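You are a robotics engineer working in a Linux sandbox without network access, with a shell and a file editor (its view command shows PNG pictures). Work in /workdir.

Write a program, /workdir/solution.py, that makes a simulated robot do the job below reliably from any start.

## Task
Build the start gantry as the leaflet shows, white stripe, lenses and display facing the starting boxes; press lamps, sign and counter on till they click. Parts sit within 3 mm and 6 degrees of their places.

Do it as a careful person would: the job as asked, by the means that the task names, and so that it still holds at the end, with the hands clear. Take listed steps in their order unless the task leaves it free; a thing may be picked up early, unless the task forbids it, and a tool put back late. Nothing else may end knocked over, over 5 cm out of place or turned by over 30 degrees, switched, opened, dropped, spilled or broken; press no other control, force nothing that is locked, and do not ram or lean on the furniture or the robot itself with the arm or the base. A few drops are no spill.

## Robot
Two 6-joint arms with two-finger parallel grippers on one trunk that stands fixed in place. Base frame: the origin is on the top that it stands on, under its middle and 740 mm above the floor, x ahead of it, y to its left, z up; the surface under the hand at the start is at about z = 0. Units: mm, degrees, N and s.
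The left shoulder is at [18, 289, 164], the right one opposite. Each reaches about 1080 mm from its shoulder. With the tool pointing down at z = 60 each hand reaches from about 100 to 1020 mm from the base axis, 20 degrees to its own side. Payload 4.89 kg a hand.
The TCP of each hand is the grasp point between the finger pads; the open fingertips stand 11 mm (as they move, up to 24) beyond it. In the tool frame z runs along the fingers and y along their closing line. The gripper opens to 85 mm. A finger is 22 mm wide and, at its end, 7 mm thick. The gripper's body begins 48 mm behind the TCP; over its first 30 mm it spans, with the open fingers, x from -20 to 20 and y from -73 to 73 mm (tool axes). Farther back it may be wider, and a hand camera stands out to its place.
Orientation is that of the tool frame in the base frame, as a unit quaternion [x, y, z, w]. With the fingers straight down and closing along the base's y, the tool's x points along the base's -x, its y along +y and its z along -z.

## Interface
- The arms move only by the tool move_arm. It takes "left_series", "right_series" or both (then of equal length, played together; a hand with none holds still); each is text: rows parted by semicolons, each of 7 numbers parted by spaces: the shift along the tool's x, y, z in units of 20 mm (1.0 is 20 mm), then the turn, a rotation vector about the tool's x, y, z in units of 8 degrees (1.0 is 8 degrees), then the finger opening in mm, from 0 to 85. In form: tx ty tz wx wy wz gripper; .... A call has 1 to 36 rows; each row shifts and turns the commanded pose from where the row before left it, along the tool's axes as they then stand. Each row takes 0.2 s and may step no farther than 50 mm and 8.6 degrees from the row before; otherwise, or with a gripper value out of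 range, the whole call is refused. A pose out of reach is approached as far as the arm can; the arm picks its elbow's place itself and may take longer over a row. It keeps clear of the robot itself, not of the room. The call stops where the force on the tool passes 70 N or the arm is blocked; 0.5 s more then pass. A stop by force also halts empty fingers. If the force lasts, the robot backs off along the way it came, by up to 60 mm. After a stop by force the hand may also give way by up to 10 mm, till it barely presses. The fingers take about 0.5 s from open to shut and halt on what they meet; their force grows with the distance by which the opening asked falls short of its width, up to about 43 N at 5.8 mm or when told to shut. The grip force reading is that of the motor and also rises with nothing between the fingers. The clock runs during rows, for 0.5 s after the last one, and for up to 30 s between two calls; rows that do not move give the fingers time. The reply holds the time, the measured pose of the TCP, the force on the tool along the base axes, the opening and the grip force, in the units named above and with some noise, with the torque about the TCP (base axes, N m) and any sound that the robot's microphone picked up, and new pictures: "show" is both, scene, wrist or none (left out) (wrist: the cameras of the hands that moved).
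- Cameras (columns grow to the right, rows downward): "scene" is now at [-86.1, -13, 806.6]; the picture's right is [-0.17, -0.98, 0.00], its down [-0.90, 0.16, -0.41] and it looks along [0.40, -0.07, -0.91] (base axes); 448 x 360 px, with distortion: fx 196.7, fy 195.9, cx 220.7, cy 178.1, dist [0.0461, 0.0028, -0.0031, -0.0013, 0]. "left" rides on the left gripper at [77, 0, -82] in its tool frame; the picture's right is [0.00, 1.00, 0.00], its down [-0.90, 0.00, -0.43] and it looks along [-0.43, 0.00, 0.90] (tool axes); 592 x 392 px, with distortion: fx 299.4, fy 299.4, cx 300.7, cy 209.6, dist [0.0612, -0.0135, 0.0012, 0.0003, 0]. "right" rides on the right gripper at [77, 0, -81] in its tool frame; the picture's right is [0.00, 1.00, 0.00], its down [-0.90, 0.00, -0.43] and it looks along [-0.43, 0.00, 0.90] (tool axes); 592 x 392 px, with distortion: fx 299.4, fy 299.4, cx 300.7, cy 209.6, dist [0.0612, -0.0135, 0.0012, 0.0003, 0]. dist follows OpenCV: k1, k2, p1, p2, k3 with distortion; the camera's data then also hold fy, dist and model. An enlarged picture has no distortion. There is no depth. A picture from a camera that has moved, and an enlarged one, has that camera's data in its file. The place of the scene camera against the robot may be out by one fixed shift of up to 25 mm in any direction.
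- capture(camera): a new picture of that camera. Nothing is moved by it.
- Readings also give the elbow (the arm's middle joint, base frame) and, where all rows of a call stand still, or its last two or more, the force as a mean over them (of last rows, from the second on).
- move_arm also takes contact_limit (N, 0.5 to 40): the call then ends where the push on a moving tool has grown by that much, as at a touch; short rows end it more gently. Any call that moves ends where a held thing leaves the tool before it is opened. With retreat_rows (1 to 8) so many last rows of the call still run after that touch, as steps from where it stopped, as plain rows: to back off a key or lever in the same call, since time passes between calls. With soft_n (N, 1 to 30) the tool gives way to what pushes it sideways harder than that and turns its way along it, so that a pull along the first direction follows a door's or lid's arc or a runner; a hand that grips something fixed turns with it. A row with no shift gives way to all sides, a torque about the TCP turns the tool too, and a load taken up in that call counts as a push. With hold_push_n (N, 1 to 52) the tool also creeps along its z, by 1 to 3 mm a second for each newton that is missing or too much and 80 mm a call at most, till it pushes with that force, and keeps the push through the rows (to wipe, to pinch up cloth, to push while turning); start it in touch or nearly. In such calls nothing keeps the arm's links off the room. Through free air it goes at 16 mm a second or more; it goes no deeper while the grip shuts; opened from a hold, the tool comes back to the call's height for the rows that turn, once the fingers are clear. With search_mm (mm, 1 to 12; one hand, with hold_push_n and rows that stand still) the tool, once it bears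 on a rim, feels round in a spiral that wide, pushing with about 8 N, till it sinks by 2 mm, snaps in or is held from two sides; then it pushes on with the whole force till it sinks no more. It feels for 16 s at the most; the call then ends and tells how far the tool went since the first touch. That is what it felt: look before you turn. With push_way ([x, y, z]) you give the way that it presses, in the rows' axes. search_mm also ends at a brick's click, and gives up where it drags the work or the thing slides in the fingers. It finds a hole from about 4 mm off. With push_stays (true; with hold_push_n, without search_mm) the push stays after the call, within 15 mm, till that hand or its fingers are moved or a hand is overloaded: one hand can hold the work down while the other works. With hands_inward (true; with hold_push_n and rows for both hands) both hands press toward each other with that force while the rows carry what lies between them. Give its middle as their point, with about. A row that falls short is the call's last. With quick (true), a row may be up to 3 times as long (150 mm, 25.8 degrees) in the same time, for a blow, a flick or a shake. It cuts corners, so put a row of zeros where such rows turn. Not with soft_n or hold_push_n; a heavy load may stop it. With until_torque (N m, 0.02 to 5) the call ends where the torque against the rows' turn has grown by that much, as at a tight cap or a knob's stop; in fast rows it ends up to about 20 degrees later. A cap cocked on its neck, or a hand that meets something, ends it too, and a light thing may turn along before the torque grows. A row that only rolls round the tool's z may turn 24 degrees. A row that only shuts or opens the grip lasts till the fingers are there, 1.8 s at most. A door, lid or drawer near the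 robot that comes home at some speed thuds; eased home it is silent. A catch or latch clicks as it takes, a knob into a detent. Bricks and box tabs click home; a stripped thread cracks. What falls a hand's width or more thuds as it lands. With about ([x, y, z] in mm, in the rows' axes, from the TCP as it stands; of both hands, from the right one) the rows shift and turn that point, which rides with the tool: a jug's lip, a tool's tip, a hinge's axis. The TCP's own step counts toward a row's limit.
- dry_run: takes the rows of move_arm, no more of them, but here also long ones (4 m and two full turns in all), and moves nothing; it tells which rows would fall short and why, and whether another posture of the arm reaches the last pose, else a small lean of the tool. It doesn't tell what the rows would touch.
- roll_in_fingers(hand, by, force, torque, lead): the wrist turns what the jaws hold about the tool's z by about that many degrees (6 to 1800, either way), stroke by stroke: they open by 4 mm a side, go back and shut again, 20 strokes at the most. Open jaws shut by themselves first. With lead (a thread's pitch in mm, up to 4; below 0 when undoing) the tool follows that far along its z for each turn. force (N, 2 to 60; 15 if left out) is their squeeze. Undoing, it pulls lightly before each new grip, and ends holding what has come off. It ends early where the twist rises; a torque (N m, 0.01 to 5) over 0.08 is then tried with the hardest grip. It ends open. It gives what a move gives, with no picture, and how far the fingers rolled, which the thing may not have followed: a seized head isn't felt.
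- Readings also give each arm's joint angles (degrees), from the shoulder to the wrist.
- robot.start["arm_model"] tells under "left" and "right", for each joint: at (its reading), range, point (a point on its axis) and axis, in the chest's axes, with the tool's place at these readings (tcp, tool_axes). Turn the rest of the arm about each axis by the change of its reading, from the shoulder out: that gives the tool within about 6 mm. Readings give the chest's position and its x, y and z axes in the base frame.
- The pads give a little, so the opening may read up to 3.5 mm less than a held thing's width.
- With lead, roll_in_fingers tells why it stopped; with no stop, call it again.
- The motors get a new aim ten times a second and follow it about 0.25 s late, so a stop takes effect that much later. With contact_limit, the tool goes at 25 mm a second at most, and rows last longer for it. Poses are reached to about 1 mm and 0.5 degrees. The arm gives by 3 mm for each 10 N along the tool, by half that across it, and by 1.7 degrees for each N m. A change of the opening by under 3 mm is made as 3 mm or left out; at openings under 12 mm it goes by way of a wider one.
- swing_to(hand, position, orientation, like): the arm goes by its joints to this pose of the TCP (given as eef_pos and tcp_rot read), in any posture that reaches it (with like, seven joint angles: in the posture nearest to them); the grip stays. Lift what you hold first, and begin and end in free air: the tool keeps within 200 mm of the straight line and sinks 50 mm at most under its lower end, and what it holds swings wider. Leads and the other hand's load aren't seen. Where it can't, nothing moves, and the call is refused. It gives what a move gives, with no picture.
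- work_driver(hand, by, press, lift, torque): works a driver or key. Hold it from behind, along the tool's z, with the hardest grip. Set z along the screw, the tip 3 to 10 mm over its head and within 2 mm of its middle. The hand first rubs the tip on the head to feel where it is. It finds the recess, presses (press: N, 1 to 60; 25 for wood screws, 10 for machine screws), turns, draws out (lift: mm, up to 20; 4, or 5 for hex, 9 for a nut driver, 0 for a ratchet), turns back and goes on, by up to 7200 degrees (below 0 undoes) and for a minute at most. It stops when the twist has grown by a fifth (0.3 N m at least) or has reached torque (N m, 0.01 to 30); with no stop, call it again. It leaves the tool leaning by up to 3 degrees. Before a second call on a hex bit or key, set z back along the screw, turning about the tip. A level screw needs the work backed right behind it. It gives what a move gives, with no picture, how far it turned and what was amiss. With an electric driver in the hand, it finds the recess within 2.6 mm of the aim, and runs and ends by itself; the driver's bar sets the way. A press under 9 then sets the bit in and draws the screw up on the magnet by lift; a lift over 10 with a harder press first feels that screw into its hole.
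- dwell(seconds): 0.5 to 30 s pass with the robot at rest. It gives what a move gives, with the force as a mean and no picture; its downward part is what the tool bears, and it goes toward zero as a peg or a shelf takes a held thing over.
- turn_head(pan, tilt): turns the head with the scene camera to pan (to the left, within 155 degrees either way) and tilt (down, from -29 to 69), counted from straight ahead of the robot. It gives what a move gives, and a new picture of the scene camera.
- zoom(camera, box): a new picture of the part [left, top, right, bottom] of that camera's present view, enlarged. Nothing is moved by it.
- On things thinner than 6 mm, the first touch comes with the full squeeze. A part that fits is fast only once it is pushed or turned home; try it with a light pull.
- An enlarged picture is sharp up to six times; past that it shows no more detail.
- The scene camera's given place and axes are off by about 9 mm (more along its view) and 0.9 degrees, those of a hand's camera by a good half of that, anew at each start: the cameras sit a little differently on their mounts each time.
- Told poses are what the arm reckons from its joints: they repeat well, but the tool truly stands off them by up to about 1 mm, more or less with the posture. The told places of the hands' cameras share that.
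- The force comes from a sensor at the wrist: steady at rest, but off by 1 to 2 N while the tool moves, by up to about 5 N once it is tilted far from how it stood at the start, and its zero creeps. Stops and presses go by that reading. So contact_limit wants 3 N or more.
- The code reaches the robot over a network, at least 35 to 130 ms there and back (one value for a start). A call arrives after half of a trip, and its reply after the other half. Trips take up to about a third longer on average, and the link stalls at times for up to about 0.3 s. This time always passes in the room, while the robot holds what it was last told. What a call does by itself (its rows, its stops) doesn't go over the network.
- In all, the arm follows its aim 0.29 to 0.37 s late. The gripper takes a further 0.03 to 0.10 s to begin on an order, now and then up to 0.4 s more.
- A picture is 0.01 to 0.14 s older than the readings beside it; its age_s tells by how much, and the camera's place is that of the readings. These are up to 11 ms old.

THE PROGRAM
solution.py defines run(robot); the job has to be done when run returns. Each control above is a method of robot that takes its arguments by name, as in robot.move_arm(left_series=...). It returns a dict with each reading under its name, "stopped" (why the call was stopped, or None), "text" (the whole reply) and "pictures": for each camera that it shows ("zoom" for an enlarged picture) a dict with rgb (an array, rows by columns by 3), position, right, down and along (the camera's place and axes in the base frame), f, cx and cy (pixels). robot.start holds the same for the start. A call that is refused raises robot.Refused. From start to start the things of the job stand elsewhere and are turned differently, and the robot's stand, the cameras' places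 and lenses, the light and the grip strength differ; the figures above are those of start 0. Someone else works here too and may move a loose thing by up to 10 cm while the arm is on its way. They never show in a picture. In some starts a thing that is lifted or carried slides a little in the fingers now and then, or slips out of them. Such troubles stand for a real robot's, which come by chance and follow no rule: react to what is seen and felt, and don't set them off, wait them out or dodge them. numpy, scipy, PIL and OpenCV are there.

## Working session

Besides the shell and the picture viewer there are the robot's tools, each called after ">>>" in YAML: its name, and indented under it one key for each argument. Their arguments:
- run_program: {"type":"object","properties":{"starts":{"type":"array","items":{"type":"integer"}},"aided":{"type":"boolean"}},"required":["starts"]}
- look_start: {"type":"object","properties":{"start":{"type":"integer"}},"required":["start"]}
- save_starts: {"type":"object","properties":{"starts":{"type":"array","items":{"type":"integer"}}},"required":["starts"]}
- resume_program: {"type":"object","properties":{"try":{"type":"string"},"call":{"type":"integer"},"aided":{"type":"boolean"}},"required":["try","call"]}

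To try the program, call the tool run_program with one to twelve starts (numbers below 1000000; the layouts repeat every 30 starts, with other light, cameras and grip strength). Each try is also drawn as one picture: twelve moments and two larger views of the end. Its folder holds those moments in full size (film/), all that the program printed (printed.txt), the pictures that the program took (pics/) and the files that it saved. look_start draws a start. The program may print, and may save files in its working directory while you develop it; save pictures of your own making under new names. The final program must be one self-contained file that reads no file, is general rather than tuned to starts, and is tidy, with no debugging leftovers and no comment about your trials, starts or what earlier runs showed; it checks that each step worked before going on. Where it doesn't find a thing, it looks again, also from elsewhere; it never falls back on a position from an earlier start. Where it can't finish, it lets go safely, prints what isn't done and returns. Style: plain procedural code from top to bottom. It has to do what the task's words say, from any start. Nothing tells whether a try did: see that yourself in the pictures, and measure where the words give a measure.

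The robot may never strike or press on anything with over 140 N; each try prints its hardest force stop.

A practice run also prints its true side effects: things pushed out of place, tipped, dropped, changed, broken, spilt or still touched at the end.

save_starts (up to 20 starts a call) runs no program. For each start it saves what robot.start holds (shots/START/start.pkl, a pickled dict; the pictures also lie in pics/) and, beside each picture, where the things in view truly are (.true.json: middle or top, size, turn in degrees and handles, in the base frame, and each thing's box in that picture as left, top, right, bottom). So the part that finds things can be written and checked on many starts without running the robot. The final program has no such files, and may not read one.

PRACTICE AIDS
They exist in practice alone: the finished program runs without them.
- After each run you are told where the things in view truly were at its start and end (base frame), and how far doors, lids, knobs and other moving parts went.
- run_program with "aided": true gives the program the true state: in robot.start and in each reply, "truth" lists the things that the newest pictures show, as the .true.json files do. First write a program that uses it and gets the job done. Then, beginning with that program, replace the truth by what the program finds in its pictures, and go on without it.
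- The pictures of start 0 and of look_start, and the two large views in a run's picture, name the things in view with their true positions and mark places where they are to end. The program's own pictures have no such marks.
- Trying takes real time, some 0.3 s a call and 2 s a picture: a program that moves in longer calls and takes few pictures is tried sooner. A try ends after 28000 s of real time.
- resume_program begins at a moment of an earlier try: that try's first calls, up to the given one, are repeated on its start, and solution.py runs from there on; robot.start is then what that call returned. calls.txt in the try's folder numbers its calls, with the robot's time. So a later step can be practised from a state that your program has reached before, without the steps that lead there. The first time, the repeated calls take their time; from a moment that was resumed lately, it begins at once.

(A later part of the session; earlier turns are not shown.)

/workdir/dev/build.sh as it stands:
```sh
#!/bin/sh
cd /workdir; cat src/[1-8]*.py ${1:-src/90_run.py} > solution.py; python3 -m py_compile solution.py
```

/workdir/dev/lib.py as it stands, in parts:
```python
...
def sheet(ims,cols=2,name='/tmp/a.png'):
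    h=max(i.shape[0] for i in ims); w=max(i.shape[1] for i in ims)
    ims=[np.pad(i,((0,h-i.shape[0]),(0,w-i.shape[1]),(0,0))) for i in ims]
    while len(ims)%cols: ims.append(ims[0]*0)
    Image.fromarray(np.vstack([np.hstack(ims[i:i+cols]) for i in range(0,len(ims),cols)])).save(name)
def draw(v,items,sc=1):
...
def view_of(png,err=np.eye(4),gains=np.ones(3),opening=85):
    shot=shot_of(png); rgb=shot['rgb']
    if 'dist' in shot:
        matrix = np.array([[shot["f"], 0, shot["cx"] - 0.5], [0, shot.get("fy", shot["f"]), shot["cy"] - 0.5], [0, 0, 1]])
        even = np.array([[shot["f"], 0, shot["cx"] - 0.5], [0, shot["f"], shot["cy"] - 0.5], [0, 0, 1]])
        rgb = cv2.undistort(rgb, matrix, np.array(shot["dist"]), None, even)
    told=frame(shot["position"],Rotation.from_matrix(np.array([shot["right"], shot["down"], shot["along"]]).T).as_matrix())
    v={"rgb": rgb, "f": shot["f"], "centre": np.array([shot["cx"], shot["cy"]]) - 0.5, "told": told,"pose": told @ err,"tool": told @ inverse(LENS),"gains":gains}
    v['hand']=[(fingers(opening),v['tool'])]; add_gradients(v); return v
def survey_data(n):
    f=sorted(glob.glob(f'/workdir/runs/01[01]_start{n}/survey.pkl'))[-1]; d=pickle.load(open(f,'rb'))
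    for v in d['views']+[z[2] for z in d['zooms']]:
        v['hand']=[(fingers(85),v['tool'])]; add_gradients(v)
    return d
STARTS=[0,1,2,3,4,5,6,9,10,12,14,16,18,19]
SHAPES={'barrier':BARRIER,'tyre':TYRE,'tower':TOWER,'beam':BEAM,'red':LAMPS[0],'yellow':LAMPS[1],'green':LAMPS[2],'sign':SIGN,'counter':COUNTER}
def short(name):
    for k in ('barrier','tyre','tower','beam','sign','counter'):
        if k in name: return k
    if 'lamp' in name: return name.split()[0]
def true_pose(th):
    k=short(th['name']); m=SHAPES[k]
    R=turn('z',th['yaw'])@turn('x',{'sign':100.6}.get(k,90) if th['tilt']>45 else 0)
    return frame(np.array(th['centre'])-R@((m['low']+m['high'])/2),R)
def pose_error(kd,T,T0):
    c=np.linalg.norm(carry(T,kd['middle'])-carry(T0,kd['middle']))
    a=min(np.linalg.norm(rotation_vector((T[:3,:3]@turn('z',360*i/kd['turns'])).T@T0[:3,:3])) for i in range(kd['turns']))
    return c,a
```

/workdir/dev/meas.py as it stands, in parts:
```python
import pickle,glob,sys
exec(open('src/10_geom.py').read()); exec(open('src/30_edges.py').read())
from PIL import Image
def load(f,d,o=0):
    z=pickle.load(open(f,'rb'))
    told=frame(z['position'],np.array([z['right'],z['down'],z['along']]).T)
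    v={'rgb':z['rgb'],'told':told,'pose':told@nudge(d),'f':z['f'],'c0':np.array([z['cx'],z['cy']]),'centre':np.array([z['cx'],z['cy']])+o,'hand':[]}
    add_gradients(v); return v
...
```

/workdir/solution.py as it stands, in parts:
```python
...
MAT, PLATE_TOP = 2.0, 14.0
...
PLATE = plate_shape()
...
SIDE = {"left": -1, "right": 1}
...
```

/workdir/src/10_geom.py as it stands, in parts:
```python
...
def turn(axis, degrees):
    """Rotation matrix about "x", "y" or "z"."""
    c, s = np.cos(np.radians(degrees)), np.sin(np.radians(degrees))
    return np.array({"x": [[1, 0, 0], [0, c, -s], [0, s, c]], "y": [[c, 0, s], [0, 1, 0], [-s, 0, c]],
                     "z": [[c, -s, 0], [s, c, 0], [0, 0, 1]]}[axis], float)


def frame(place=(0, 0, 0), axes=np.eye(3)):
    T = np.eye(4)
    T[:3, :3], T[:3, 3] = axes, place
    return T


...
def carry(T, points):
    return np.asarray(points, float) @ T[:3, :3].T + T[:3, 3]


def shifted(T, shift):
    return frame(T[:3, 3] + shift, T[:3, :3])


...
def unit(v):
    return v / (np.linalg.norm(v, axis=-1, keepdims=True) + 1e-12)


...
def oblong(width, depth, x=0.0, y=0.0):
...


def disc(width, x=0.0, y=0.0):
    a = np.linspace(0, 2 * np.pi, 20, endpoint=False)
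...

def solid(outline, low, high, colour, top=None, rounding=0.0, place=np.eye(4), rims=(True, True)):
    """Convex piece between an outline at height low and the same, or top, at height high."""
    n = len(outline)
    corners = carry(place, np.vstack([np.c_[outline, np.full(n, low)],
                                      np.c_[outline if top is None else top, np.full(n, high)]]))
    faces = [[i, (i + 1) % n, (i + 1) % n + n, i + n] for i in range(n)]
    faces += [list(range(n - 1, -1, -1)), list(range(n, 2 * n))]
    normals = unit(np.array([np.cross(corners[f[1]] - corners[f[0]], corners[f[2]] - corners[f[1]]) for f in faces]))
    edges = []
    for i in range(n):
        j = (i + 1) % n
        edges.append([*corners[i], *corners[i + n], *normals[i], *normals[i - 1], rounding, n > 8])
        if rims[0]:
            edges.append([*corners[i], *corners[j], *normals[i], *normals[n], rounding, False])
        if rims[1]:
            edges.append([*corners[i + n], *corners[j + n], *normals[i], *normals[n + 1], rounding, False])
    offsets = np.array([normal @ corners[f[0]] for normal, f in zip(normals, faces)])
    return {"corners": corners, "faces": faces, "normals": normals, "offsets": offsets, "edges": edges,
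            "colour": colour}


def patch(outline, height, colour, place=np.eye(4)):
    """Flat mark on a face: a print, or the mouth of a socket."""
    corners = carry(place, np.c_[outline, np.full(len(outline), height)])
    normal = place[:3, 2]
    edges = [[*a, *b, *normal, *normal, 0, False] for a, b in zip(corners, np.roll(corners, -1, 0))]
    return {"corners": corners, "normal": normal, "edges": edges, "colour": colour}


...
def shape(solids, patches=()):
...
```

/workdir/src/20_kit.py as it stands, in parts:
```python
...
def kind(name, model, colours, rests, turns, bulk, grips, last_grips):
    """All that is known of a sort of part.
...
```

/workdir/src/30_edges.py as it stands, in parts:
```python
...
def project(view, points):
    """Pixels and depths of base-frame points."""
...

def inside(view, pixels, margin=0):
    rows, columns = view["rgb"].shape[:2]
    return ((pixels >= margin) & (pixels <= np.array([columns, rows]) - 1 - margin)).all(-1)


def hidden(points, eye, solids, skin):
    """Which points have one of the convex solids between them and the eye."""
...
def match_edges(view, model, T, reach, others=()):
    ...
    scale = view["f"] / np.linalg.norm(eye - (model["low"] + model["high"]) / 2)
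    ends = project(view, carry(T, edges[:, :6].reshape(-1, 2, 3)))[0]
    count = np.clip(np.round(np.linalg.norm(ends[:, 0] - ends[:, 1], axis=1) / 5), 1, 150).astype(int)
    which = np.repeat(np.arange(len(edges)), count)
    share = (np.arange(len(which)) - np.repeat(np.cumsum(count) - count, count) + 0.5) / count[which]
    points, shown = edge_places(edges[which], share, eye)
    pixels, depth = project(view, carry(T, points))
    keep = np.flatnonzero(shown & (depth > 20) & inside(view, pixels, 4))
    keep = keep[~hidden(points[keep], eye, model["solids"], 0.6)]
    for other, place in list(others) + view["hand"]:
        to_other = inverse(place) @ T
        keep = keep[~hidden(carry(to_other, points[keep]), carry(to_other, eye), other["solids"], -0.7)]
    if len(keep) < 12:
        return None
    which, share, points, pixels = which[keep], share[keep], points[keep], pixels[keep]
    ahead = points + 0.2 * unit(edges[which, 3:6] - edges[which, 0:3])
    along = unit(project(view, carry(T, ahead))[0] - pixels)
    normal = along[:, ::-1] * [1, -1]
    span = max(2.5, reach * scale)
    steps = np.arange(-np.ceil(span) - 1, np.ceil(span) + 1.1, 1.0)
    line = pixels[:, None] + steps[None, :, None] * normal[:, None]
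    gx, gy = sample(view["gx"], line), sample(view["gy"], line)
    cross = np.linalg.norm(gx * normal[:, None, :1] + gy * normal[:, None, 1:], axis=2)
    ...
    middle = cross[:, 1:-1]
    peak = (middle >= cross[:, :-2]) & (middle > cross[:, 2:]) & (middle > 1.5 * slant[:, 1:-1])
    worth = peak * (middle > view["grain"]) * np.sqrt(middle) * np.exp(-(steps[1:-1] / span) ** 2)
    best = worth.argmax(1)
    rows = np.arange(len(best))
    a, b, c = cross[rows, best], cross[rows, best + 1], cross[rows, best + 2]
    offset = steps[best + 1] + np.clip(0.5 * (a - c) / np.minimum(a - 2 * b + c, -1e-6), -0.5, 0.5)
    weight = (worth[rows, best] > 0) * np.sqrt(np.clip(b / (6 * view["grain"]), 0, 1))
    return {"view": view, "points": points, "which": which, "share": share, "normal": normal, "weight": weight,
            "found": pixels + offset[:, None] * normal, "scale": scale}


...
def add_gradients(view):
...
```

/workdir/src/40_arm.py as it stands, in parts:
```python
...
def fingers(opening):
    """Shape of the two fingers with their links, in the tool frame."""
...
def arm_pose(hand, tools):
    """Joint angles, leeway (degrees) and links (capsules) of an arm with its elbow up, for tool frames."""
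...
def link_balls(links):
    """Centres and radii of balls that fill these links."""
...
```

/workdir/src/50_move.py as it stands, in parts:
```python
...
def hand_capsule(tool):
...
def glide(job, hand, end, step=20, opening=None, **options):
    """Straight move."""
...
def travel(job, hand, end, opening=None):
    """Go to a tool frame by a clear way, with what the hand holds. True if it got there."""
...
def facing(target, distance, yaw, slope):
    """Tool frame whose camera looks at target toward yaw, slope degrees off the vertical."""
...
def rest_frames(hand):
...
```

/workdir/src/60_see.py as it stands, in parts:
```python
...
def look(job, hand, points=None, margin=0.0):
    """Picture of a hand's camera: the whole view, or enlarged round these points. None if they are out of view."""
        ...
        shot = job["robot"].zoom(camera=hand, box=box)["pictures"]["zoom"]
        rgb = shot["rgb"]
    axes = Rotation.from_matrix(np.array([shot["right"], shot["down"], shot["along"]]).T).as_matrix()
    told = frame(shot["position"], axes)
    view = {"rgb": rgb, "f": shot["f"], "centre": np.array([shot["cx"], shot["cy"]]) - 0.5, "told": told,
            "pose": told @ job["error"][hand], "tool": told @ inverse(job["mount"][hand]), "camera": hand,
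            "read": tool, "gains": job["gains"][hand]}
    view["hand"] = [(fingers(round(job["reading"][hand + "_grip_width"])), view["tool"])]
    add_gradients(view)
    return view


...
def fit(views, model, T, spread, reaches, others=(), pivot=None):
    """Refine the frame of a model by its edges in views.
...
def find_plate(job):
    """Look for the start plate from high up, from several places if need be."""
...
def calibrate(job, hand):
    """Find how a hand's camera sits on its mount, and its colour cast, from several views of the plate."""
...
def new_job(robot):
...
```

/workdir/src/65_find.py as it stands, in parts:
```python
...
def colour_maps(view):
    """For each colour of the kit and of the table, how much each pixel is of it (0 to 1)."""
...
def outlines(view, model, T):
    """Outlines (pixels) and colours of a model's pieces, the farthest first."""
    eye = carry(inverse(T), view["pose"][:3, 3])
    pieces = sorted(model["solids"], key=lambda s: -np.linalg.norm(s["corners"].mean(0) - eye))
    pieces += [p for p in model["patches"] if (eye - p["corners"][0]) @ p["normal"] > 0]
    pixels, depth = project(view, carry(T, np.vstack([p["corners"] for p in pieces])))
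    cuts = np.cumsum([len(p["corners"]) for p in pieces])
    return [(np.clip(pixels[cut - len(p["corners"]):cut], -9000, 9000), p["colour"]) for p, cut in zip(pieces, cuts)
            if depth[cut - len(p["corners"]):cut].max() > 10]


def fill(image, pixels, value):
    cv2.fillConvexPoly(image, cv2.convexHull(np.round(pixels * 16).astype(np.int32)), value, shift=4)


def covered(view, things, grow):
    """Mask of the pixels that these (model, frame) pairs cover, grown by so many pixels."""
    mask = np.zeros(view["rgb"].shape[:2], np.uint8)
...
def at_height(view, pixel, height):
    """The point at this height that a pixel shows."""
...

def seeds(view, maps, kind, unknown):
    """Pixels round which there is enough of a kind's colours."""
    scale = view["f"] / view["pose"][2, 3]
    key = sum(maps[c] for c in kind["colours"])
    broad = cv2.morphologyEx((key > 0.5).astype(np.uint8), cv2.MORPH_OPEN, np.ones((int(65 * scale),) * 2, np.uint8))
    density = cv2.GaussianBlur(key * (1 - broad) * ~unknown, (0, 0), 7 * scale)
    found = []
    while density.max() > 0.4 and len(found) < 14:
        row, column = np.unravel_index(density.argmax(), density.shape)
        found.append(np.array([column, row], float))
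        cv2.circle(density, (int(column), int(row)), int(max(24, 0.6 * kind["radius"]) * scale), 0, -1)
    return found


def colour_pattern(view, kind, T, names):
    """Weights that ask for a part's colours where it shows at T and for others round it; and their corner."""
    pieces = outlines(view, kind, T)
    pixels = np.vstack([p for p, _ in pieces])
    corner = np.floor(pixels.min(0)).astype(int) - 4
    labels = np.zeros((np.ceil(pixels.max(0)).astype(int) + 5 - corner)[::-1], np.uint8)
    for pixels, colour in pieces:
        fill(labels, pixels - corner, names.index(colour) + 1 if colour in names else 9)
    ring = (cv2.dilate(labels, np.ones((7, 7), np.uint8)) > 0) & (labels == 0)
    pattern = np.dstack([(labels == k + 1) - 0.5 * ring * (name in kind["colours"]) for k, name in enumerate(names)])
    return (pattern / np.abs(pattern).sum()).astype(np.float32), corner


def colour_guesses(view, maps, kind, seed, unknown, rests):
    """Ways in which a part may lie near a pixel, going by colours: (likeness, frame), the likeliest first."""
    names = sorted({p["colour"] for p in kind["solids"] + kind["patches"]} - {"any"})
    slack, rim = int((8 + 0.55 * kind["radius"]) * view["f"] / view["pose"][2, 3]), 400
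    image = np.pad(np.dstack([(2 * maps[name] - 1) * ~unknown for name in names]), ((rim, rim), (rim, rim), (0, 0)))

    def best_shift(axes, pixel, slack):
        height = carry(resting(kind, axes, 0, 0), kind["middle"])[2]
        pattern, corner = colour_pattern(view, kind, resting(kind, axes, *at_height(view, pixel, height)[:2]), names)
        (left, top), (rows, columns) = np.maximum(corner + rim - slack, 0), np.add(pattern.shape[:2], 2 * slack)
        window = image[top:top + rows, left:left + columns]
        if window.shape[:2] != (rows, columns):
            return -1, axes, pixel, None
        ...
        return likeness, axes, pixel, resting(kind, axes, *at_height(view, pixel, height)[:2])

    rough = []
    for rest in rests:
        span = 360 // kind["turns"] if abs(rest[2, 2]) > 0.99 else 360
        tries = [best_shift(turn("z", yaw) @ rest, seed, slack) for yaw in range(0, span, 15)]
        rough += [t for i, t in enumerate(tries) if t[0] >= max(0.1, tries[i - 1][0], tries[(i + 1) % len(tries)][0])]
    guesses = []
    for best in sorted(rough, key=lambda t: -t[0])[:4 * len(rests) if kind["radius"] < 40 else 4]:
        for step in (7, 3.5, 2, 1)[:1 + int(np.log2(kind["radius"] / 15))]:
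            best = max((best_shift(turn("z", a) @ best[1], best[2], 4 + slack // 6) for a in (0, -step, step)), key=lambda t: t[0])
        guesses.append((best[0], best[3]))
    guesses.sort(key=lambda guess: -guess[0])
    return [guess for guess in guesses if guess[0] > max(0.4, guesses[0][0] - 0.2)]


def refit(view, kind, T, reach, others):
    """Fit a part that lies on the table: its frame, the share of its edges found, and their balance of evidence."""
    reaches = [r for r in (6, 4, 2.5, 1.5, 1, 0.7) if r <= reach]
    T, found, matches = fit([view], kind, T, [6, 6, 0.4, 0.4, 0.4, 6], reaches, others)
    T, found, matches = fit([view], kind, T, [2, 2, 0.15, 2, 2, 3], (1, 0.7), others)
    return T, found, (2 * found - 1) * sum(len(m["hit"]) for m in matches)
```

View /tmp/a.png

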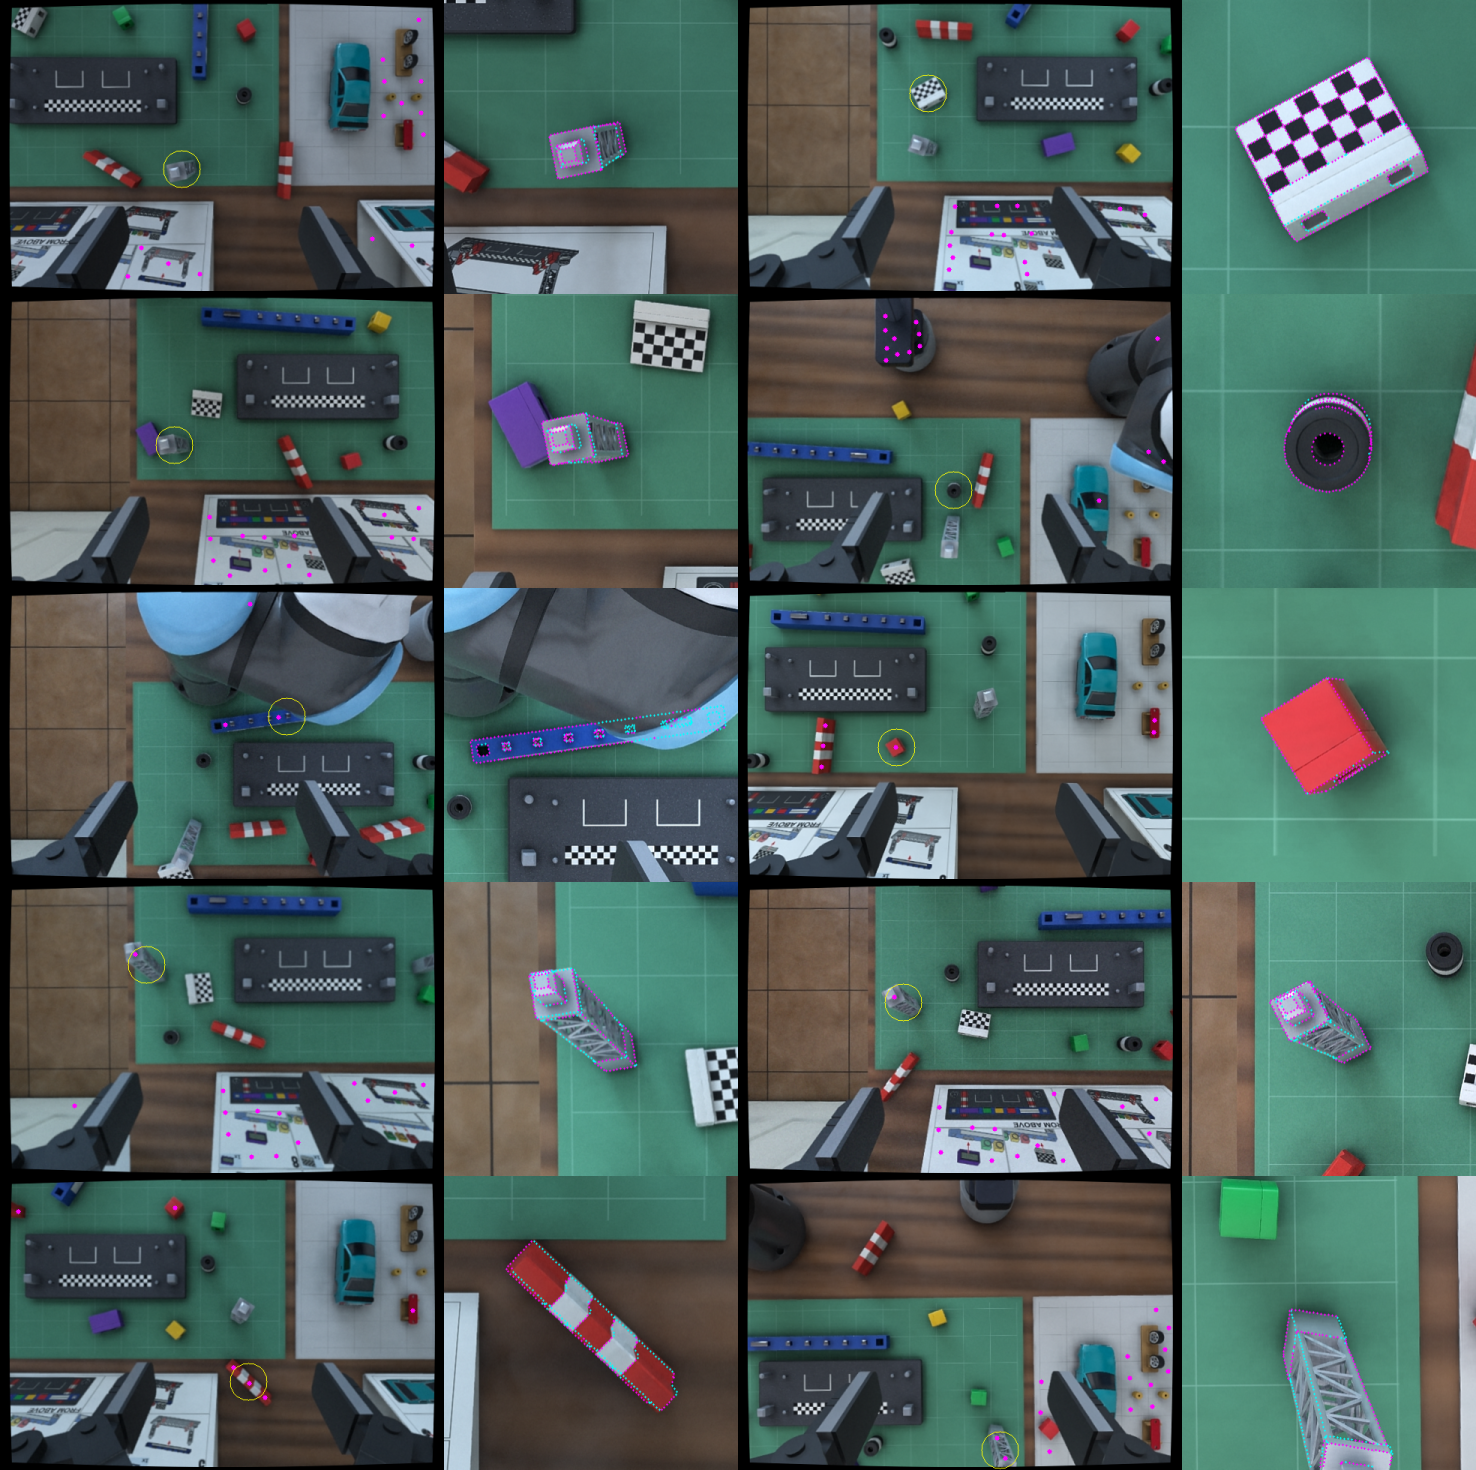

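```bash
cd /workdir; python3 - <<'E'
p='src/10_geom.py'; s=open(p).read()
s=s.replace('''def solid(outline, low, high, colour, top=None, rounding=0.0, place=np.eye(4), rims=(True, True)):
    """Convex piece between an outline at height low and the same, or top, at height high."""''','''def solid(outline, low, high, colour, top=None, rounding=0.0, place=np.eye(4), rims=(True, True)):
    """Convex piece between an outline at height low and the same, or top, at height high.

    An edge lists its ends, the normals of its two faces, its rounding, whether it shows only as an outline,
    and how much it counts in telling one pose from another.
    """''')
s=s.replace('rounding, n > 8])','rounding, n > 8 or rounding > 1.7, 1])').replace('rounding, False])','rounding, False, 1])')
s=s.replace('*normal, *normal, 0, False]','*normal, *normal, 0, False, 3]')
s+='''

def seam(width, depth, height):
    """The fine line round a box where its two halves meet."""
    ends = np.c_[oblong(width, depth), np.full(4, height)]
    normals = [[0, -1, 0], [1, 0, 0], [0, 1, 0], [-1, 0, 0]]
    return [[*a, *b, *n, *n, 0, False, 2] for a, b, n in zip(ends, np.roll(ends, -1, 0), normals)]
''' if 0 else ''
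open(p,'w').write(s)

p='src/30_edges.py'; s=open(p).read()
s=s.replace('''    keep = keep[~hidden(points[keep], eye, model["solids"], 0.6)]
''','''    keep = keep[~view["blind"][pixels[keep, 1].astype(int), pixels[keep, 0].astype(int)]]
    keep = keep[~hidden(points[keep], eye, model["solids"], 0.6)]
''')
s=s.replace('"which": which, "share": share, "normal"','"counts": edges[which, 14], "normal"')
s=s.replace('''    which, share, points, pixels = which[keep], share[keep], points[keep], pixels[keep]''','''    which, points, pixels = which[keep], points[keep], pixels[keep]''')
open(p,'w').write(s)

p='src/60_see.py'; s=open(p).read()
s=s.replace('''    add_gradients(view)
    return view
''','''    view["blind"] = behind_arms(job, view)
    add_gradients(view)
    return view


def behind_arms(job, view):
    """Mask of the pixels in which an arm stands in the way."""
    mask = np.zeros(view["rgb"].shape[:2], np.uint8)
    for hand in SIDE:
        tool = job["aim"][hand]
        links = arm_pose(hand, tool[None])[2][2:7]
        if hand != view["camera"]:
            a, b, radius = hand_capsule(tool)
            links += [(a[None], b[None], radius)]
        centres, radii = link_balls(links)
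        for centre, radius in zip(centres[0], radii):
            toward = unit(centre - view["pose"][:3, 3])
            across = unit(np.cross(toward, [0.1, 0.2, 1]))
            pixels, depth = project(view, centre + disc(2.1 * radius) @ [across, np.cross(toward, across)])
            if depth.min() > 20:
                fill(mask, pixels, 1)
    return mask > 0
''')
open(p,'w').write(s)

p='src/65_find.py'; s=open(p).read()
s=s.replace('''def fill(image, pixels, value):
    cv2.fillConvexPoly(image, cv2.convexHull(np.round(pixels * 16).astype(np.int32)), value, shift=4)


''','')
s=s.replace('(np.clip(pixels[cut - len(p["corners"]):cut], -9000, 9000), p["colour"])','(pixels[cut - len(p["corners"]):cut], p["colour"])')
a=s.index('def seeds'); b=s.index('def colour_pattern')
s=s[:a]+'''def seeds(view, maps, kind, unknown):
    """Pixels round which there is a spot of a kind's colours."""
    scale = view["f"] / view["pose"][2, 3]
    key = sum(maps[c] for c in kind["colours"])
    spots = cv2.GaussianBlur(key * ~unknown, (0, 0), 6 * scale) - cv2.GaussianBlur(key * ~unknown, (0, 0), 26 * scale)
    found = []
    while spots.max() > 0.33 and len(found) < 12:
        row, column = np.unravel_index(spots.argmax(), spots.shape)
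        found.append(np.array([column, row], float))
        cv2.circle(spots, (int(column), int(row)), int(max(24, 0.6 * kind["radius"]) * scale), 0, -1)
    return found


'''+s[b:]
s=s.replace('''    slack, rim = int((8 + 0.55 * kind["radius"]) * view["f"] / view["pose"][2, 3]), 400
''','''    slack, rim = int(slack * view["f"] / np.linalg.norm(at_height(view, seed, 20) - view["pose"][:3, 3])), 400
''').replace('def colour_guesses(view, maps, kind, seed, unknown, rests):','def colour_guesses(view, maps, unknown, kind, rests, seed, slack):')
s=s.replace('[:4 * len(rests) if kind["radius"] < 40 else 4]','[:5 * len(rests) if kind["radius"] < 40 else 4]')
a=s.index('def refit')
s=s[:a]+'''def shrunk(view, scale):
    """A view at a smaller size."""
    rgb = cv2.resize(view["rgb"], None, fx=scale, fy=scale, interpolation=cv2.INTER_AREA)
    blind = cv2.resize(view["blind"].astype(np.uint8), rgb.shape[1::-1], interpolation=cv2.INTER_NEAREST) > 0
    return {**view, "rgb": rgb, "blind": blind, "f": view["f"] * scale, "centre": (view["centre"] + 0.5) * scale - 0.5}


def on_floor(view, wood, kind, T):
    """A frame moved along the line of sight till the part rests on the mat or on the wood that shows round it."""
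    body = covered(view, [(kind, T)], 4)
    ring = covered(view, [(kind, T)], 9) & ~body
    floor = MAT * (1 - np.clip(1.3 * wood[ring].mean(), 0, 1)) if ring.any() else MAT
    ray = carry(T, kind["middle"]) - view["pose"][:3, 3]
    return shifted(T, ray / ray[2] * (floor - carry(T, kind["corners"])[:, 2].min()))


def refit(view, kind, T, reach, others):
    """Fit a part that lies on the table: the balance of evidence, the share of its edges found, and its frame."""
    T = fit([view], kind, T, [6, 6, 0.05, 0.05, 0.05, 6], (reach, reach / 1.6, reach / 2.5), others)[0]
    T, found, matches = fit([view], kind, T, [2, 2, 0.15, 1, 1, 3], (2, 1.3, 0.9, 0.7), others)
    return sum((m["counts"] * (2 * m["hit"] - 1)).sum() for m in matches), found, T


def close_guesses(view, kind, rests, near, others):
    """Fit every way in which a part may lie near a point of an enlarged view; the best first."""
    scale = view["f"] / np.linalg.norm(near - view["pose"][:3, 3])
    small = shrunk(view, min(1, max(1, 40 / kind["radius"]) / scale))
    maps, unknown = colour_maps(small), covered(small, small["hand"] + others, 1) | small["blind"]
    guesses = colour_guesses(small, maps, unknown, kind, rests, project(small, near)[0], 6 + 0.1 * kind["radius"])
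    return sorted((refit(view, kind, on_floor(small, maps["wood"], kind, T), 3, others) for _, T in guesses),
                  key=lambda guess: -guess[0])
'''
open(p,'w').write(s)
p='src/30_edges.py'; s=open(p).read()
s=s.replace('''def inside(view''','''def fill(image, pixels, value):
    outline = cv2.convexHull(np.round(np.clip(pixels, -9000, 9000) * 16).astype(np.int32))
    cv2.fillConvexPoly(image, outline, value, shift=4)


def inside(view''')
open(p,'w').write(s)
p='dev/lib.py'; s=open(p).read()
s=s.replace("v['hand']=[(fingers(85),v['tool'])]; add_gradients(v)\n    return d","v['hand']=[(fingers(85),v['tool'])]; add_gradients(v)\n        v['blind']=behind_arms({'aim':{'right':v['tool'],'left':rest_frames('left')[0]}},v)|(cv2.dilate((v['rgb'].max(2)==0).astype(np.uint8),np.ones((5,5)))>0)*(v['f']<400)\n    return d")
s=s.replace("add_gradients(v); return v","add_gradients(v); v['blind']=np.zeros(rgb.shape[:2],bool); return v")
open(p,'w').write(s)
E
cat > /tmp/t.py <<'E'
exec(open('/workdir/dev/lib.py').read())
ALL=int(sys.argv[1])
for n in map(int,sys.argv[2:]):
    d=survey_data(n); t0=time.time(); out=[]
    for key,i,z in d['zooms']:
        th=d['truth'][key]; k=short(th['name']); kd=SHAPES[k]; T0=true_pose(th); v=d['views'][i]
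        maps=colour_maps(v); unknown=covered(v,v['hand']+[(PLATE,d['plate'])],2)|v['blind']
        px=project(v,np.array(th['centre']))[0]; rests=kd['rests'] if ALL else kd['rests'][:2]
        ss=sorted(seeds(v,maps,kd,unknown),key=lambda s:np.linalg.norm(s-px))
        g=colour_guesses(v,maps,unknown,kd,rests,ss[0],8+.55*kd['radius']) if ss else []
        r=close_guesses(z,kd,rests,carry(g[0][1],kd['middle']),[(PLATE,d['plate'])]) if g else []
        if not r: out.append(f'{k[:3]} NONE'); continue
        e=[pose_error(kd,q[2],T0) for q in r]
        good=[q for q,x in zip(r,e) if x[0]<4 and x[1]<10]; bad=[q for q,x in zip(r,e) if not(x[0]<4 and x[1]<10)]
        out.append(f"{k[:3]} {r[0][1]:.2f} {good[0][0] if good else -99:.0f}/{bad[0][0] if bad else 0:.0f}"+('' if e[0][0]<4 and e[0][1]<10 else f' BAD({e[0][0]:.0f},{e[0][1]:.0f})'))
    print(n,round(time.time()-t0),'|'.join(out))
E
python3 /tmp/t.py 1 0 1 2 3 4 5 6 & python3 /tmp/t.py 1 9 10 12 14 16 18 19; wait
```

```text
9 7 tow 0.74 104/0|red 0.92 112/119 BAD(1,180)|yel 0.98 115/115|gre 0.93 133/82|tyr 0.87 160/0|bar 0.80 266/42|bar 0.92 350/24|tow 0.69 66/0|tyr 0.92 214/0|bea 0.93 83/211 BAD(2,180)|sig 0.91 1030/0|cou 0.98 170/74
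10 6 bar 0.85 267/79|tyr 0.96 217/0|tow 0.73 83/0|red 0.98 116/93|gre 0.90 100/106 BAD(1,180)|yel 0.96 150/101|bar 0.90 308/70|tow 0.69 66/0|sig 0.89 1035/39|tyr 0.98 187/0|cou 0.99 157/157|bea 0.83 577/543
12 6 bar 0.83 253/94|tow 0.66 57/0|red 0.89 144/136|yel 0.99 92/70|gre 0.75 65/40|bar 0.86 200/106|tyr 0.85 172/0|tow 0.61 53/0|sig 0.94 1058/0|bea 0.68 194/128|tyr 0.79 139/0|cou 0.96 175/196 BAD(1,180)
14 6 bar 0.82 236/35|tow 0.82 146/0|yel 0.97 113/39|tyr 0.91 187/0|red 0.93 141/119|gre 0.97 125/102|bar 0.90 288/2|tow 0.71 72/0|sig 0.98 1189/0|cou 0.68 88/-51|tyr 0.93 219/0|bea 0.76 244/143
16 6 tyr 0.98 173/0|tow 0.82 158/0|bea 0.84 268/198|gre 0.99 90/90|red 0.97 106/123 BAD(1,180)|bar 0.92 305/186|tyr 0.97 169/0|tow 0.71 80/0|sig 0.95 1070/0|bar 0.84 253/108|yel 0.57 40/40|cou 0.78 91/93 BAD(1,179)
18 6 bar 0.84 196/9|tyr 0.99 201/0|tow 0.79 107/0|yel 0.95 117/56|gre 0.93 118/83|red 0.98 112/112 BAD(1,180)|sig 0.95 1102/0|bar 0.89 230/19|tyr 0.85 176/0|tow 0.73 77/0|bea 0.82 241/163|cou 0.93 173/21
19 6 bar 0.94 321/143|bea 0.83 255/180|yel 0.97 174/122|tyr 0.95 225/0|tow 0.82 73/0|red 0.97 91/68|gre 0.91 117/96|bar 0.71 142/-13|tyr 0.99 253/0|tow 0.64 56/0|sig 0.91 1107/116|cou 0.79 221/121
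0 6 tyr 0.88 185/0|tow 0.75 102/0|red 1.00 91/85|yel 0.96 140/139|bar 0.93 307/58|bar 0.74 230/0|gre 0.96 119/54|tyr 0.96 169/0|tow 0.86 94/0|sig 0.91 1105/0|cou 0.98 195/29|bea 0.71 -99/167 BAD(1,179)
1 6 bar 0.80 141/11|tow NONE|yel 0.97 109/41|gre 0.88 128/110|tyr 0.90 177/0|red 0.98 111/57|bar 0.85 201/38|tyr 0.92 201/0|tow 0.77 90/0|cou 0.99 129/124|bea 0.74 333/426 BAD(2,180)|sig 0.89 1091/10
2 6 tyr 0.98 249/0|bea 0.77 209/144|red 0.98 70/93 BAD(1,180)|gre 0.89 142/139|bar 0.92 290/81|tow 0.78 90/0|bar 0.92 348/58|tow 0.68 70/0|tyr 0.99 171/0|yel 0.95 155/117|sig 0.97 1128/0|cou 0.72 204/81
3 6 tyr 0.95 214/0|tow 0.69 59/-11|red 0.98 116/116|gre 0.98 110/89|bar 0.72 -28/105 BAD(2,180)|yel 0.89 110/99|cou 0.91 296/140|tow 0.75 79/0|sig 0.89 974/0|bar 0.73 134/0|tyr 0.93 211/0|bea 0.81 570/189
4 6 bar 0.95 345/128|tow 0.61 45/-52|yel 1.00 92/92 BAD(0,180)|gre 0.98 121/121 BAD(0,179)|tyr 0.86 167/0|red 0.91 133/63|bar 0.82 258/-15|tyr 0.97 214/0|tow 0.73 94/-107|cou 0.88 235/193|bea 0.85 273/181|sig 0.94 1184/0
5 7 bar 0.92 331/74|tyr 0.98 227/0|bea 0.84 268/174|red 0.96 158/128|gre 0.85 138/121|tow 0.81 87/0|cou 0.96 155/33|bar 0.90 233/31|tyr 0.92 224/0|tow 0.78 99/0|sig 0.93 1173/0|yel 0.55 31/25
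6 6 tyr 0.97 206/0|tow 0.65 68/0|gre 0.96 172/123|cou 0.99 184/106|bar 0.92 260/9|red 0.95 154/69|yel 1.00 94/94 BAD(0,180)|bar 0.94 253/28|tyr 0.91 209/0|tow 0.75 78/0|sig 0.90 1153/51|bea NONE
```

```bash
cd /workdir; cat > dev/t_meas.py <<'E'

import pickle,time
def slim(v): return {k:a for k,a in v.items() if k not in("gx","gy","hand")}
def run(robot):
    job=new_job(robot)
    for hand in ("left","right"):
        T=job["aim"][hand]
        glide(job,hand,shifted(T,[0,0,max(0,370-T[2,3])]),40)
    find_plate(job)
    calibrate(job,"right")
    job["floor"]=60
    B=frame([266,-72,2],turn("z",-89)); out=[]
    job["room"]=[solid(oblong(300,1000,620,0),0,300,"any")]
    for x in (-90,0,90):
        for yaw,slope in ((0,50),(180,45)):
            c=carry(B,[x,0,10])
            if travel(job,"right",facing(c,230,yaw,slope)):
                out.append(slim(look(job,"right",carry(B,[[x-55,0,0],[x+55,0,30]]),5)))
    pickle.dump(out,open("m.pkl","wb"))
E
dev/build.sh dev/t_meas.py
```

```text
(no output)
```

>>> run_program:
  starts: [19]
  aided: true

```text
start 19: the program ran to its end; ended at 37 s after 18 calls; force stops 0; side effects: none; picture: runs/012_start19/film.png
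truly, at the start (base frame, mm): striped barrier middle [413.0, 79.0, 17.0], turned -149.0 degrees; tyre stack middle [491.0, -54.0, 17.0], turned 134.0 degrees; lattice tower middle [498.0, 59.0, 70.0], turned -83.0 degrees; striped barrier middle [553.0, -469.0, 17.0], turned -128.0 degrees; tyre stack middle [365.0, -371.0, 17.0], turned 150.0 degrees; lattice tower middle [426.0, -443.0, 70.0], turned -63.0 degrees; blue gantry beam middle [266.0, -72.0, 16.0], turned -89.0 degrees; red start lamp middle [502.0, 11.0, 13.0], turned 137.0 degrees; green start lamp middle [490.0, -143.0, 13.0], turned 99.0 degrees; chequered sign middle [455.0, -330.0, 8.0], turned -100.0 degrees; gantry leaflet middle [664.0, -192.0, 133.0], turned -90.0 degrees; start plate middle [365.0, -175.0, 19.0], turned -90.0 degrees; teal body shell middle [359.0, 290.0, 24.0], turned -93.0 degrees
truly, at the end (base frame, mm): striped barrier middle [413.0, 79.0, 17.0], turned -149.0 degrees; tyre stack middle [491.0, -54.0, 17.0], turned 134.0 degrees; lattice tower middle [498.0, 59.0, 70.0], turned -83.0 degrees; striped barrier middle [553.0, -469.0, 17.0], turned -128.0 degrees; tyre stack middle [365.0, -371.0, 17.0], turned 150.0 degrees; lattice tower middle [426.0, -443.0, 70.0], turned -63.0 degrees; blue gantry beam middle [266.0, -72.0, 16.0], turned -89.0 degrees; red start lamp middle [502.0, 11.0, 13.0], turned 137.0 degrees; yellow start lamp middle [87.0, -2.0, 11.0], turned -57.0 degrees; green start lamp middle [490.0, -143.0, 13.0], turned 99.0 degrees; chequered sign middle [455.0, -330.0, 8.0], turned -100.0 degrees; purple lap counter middle [182.0, -310.0, 11.0], turned -164.0 degrees; gantry leaflet middle [664.0, -192.0, 133.0], turned -90.0 degrees; start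 plate middle [365.0, -175.0, 19.0], turned -90.0 degrees; white-spoked kit wheel middle [313.0, 650.0, 19.0], turned 0.0 degrees; yellow battery middle [315.0, 740.0, 8.0], turned -94.0 degrees
```

```bash
cd /workdir; cat > /tmp/t2.py <<'E'
exec(open('/workdir/dev/lib.py').read())
V=pickle.load(open(sorted(glob.glob('runs/*start19/m.pkl'))[-1],'rb')); ims=[]
for v in V:
    v['hand']=[(fingers(85),v['tool'])]; add_gradients(v)
    T,f,_=fit([v],BEAM,frame([266,-72,2],turn("z",-89)),[3,3,.3,.3,.3,1],(3,2,1,.7)); print(f,T[:3,3])
    ims.append(draw(v,[(BEAM,T)]))
sheet(ims,2)
E
python3 /tmp/t2.py
```

```text
Traceback (most recent call last):
  File "/tmp/t2.py", line 7, in <module>
    sheet(ims,2)
    ~~~~~^^^^^^^
  File "<string>", line 8, in sheet
ValueError: max() iterable argument is empty
```

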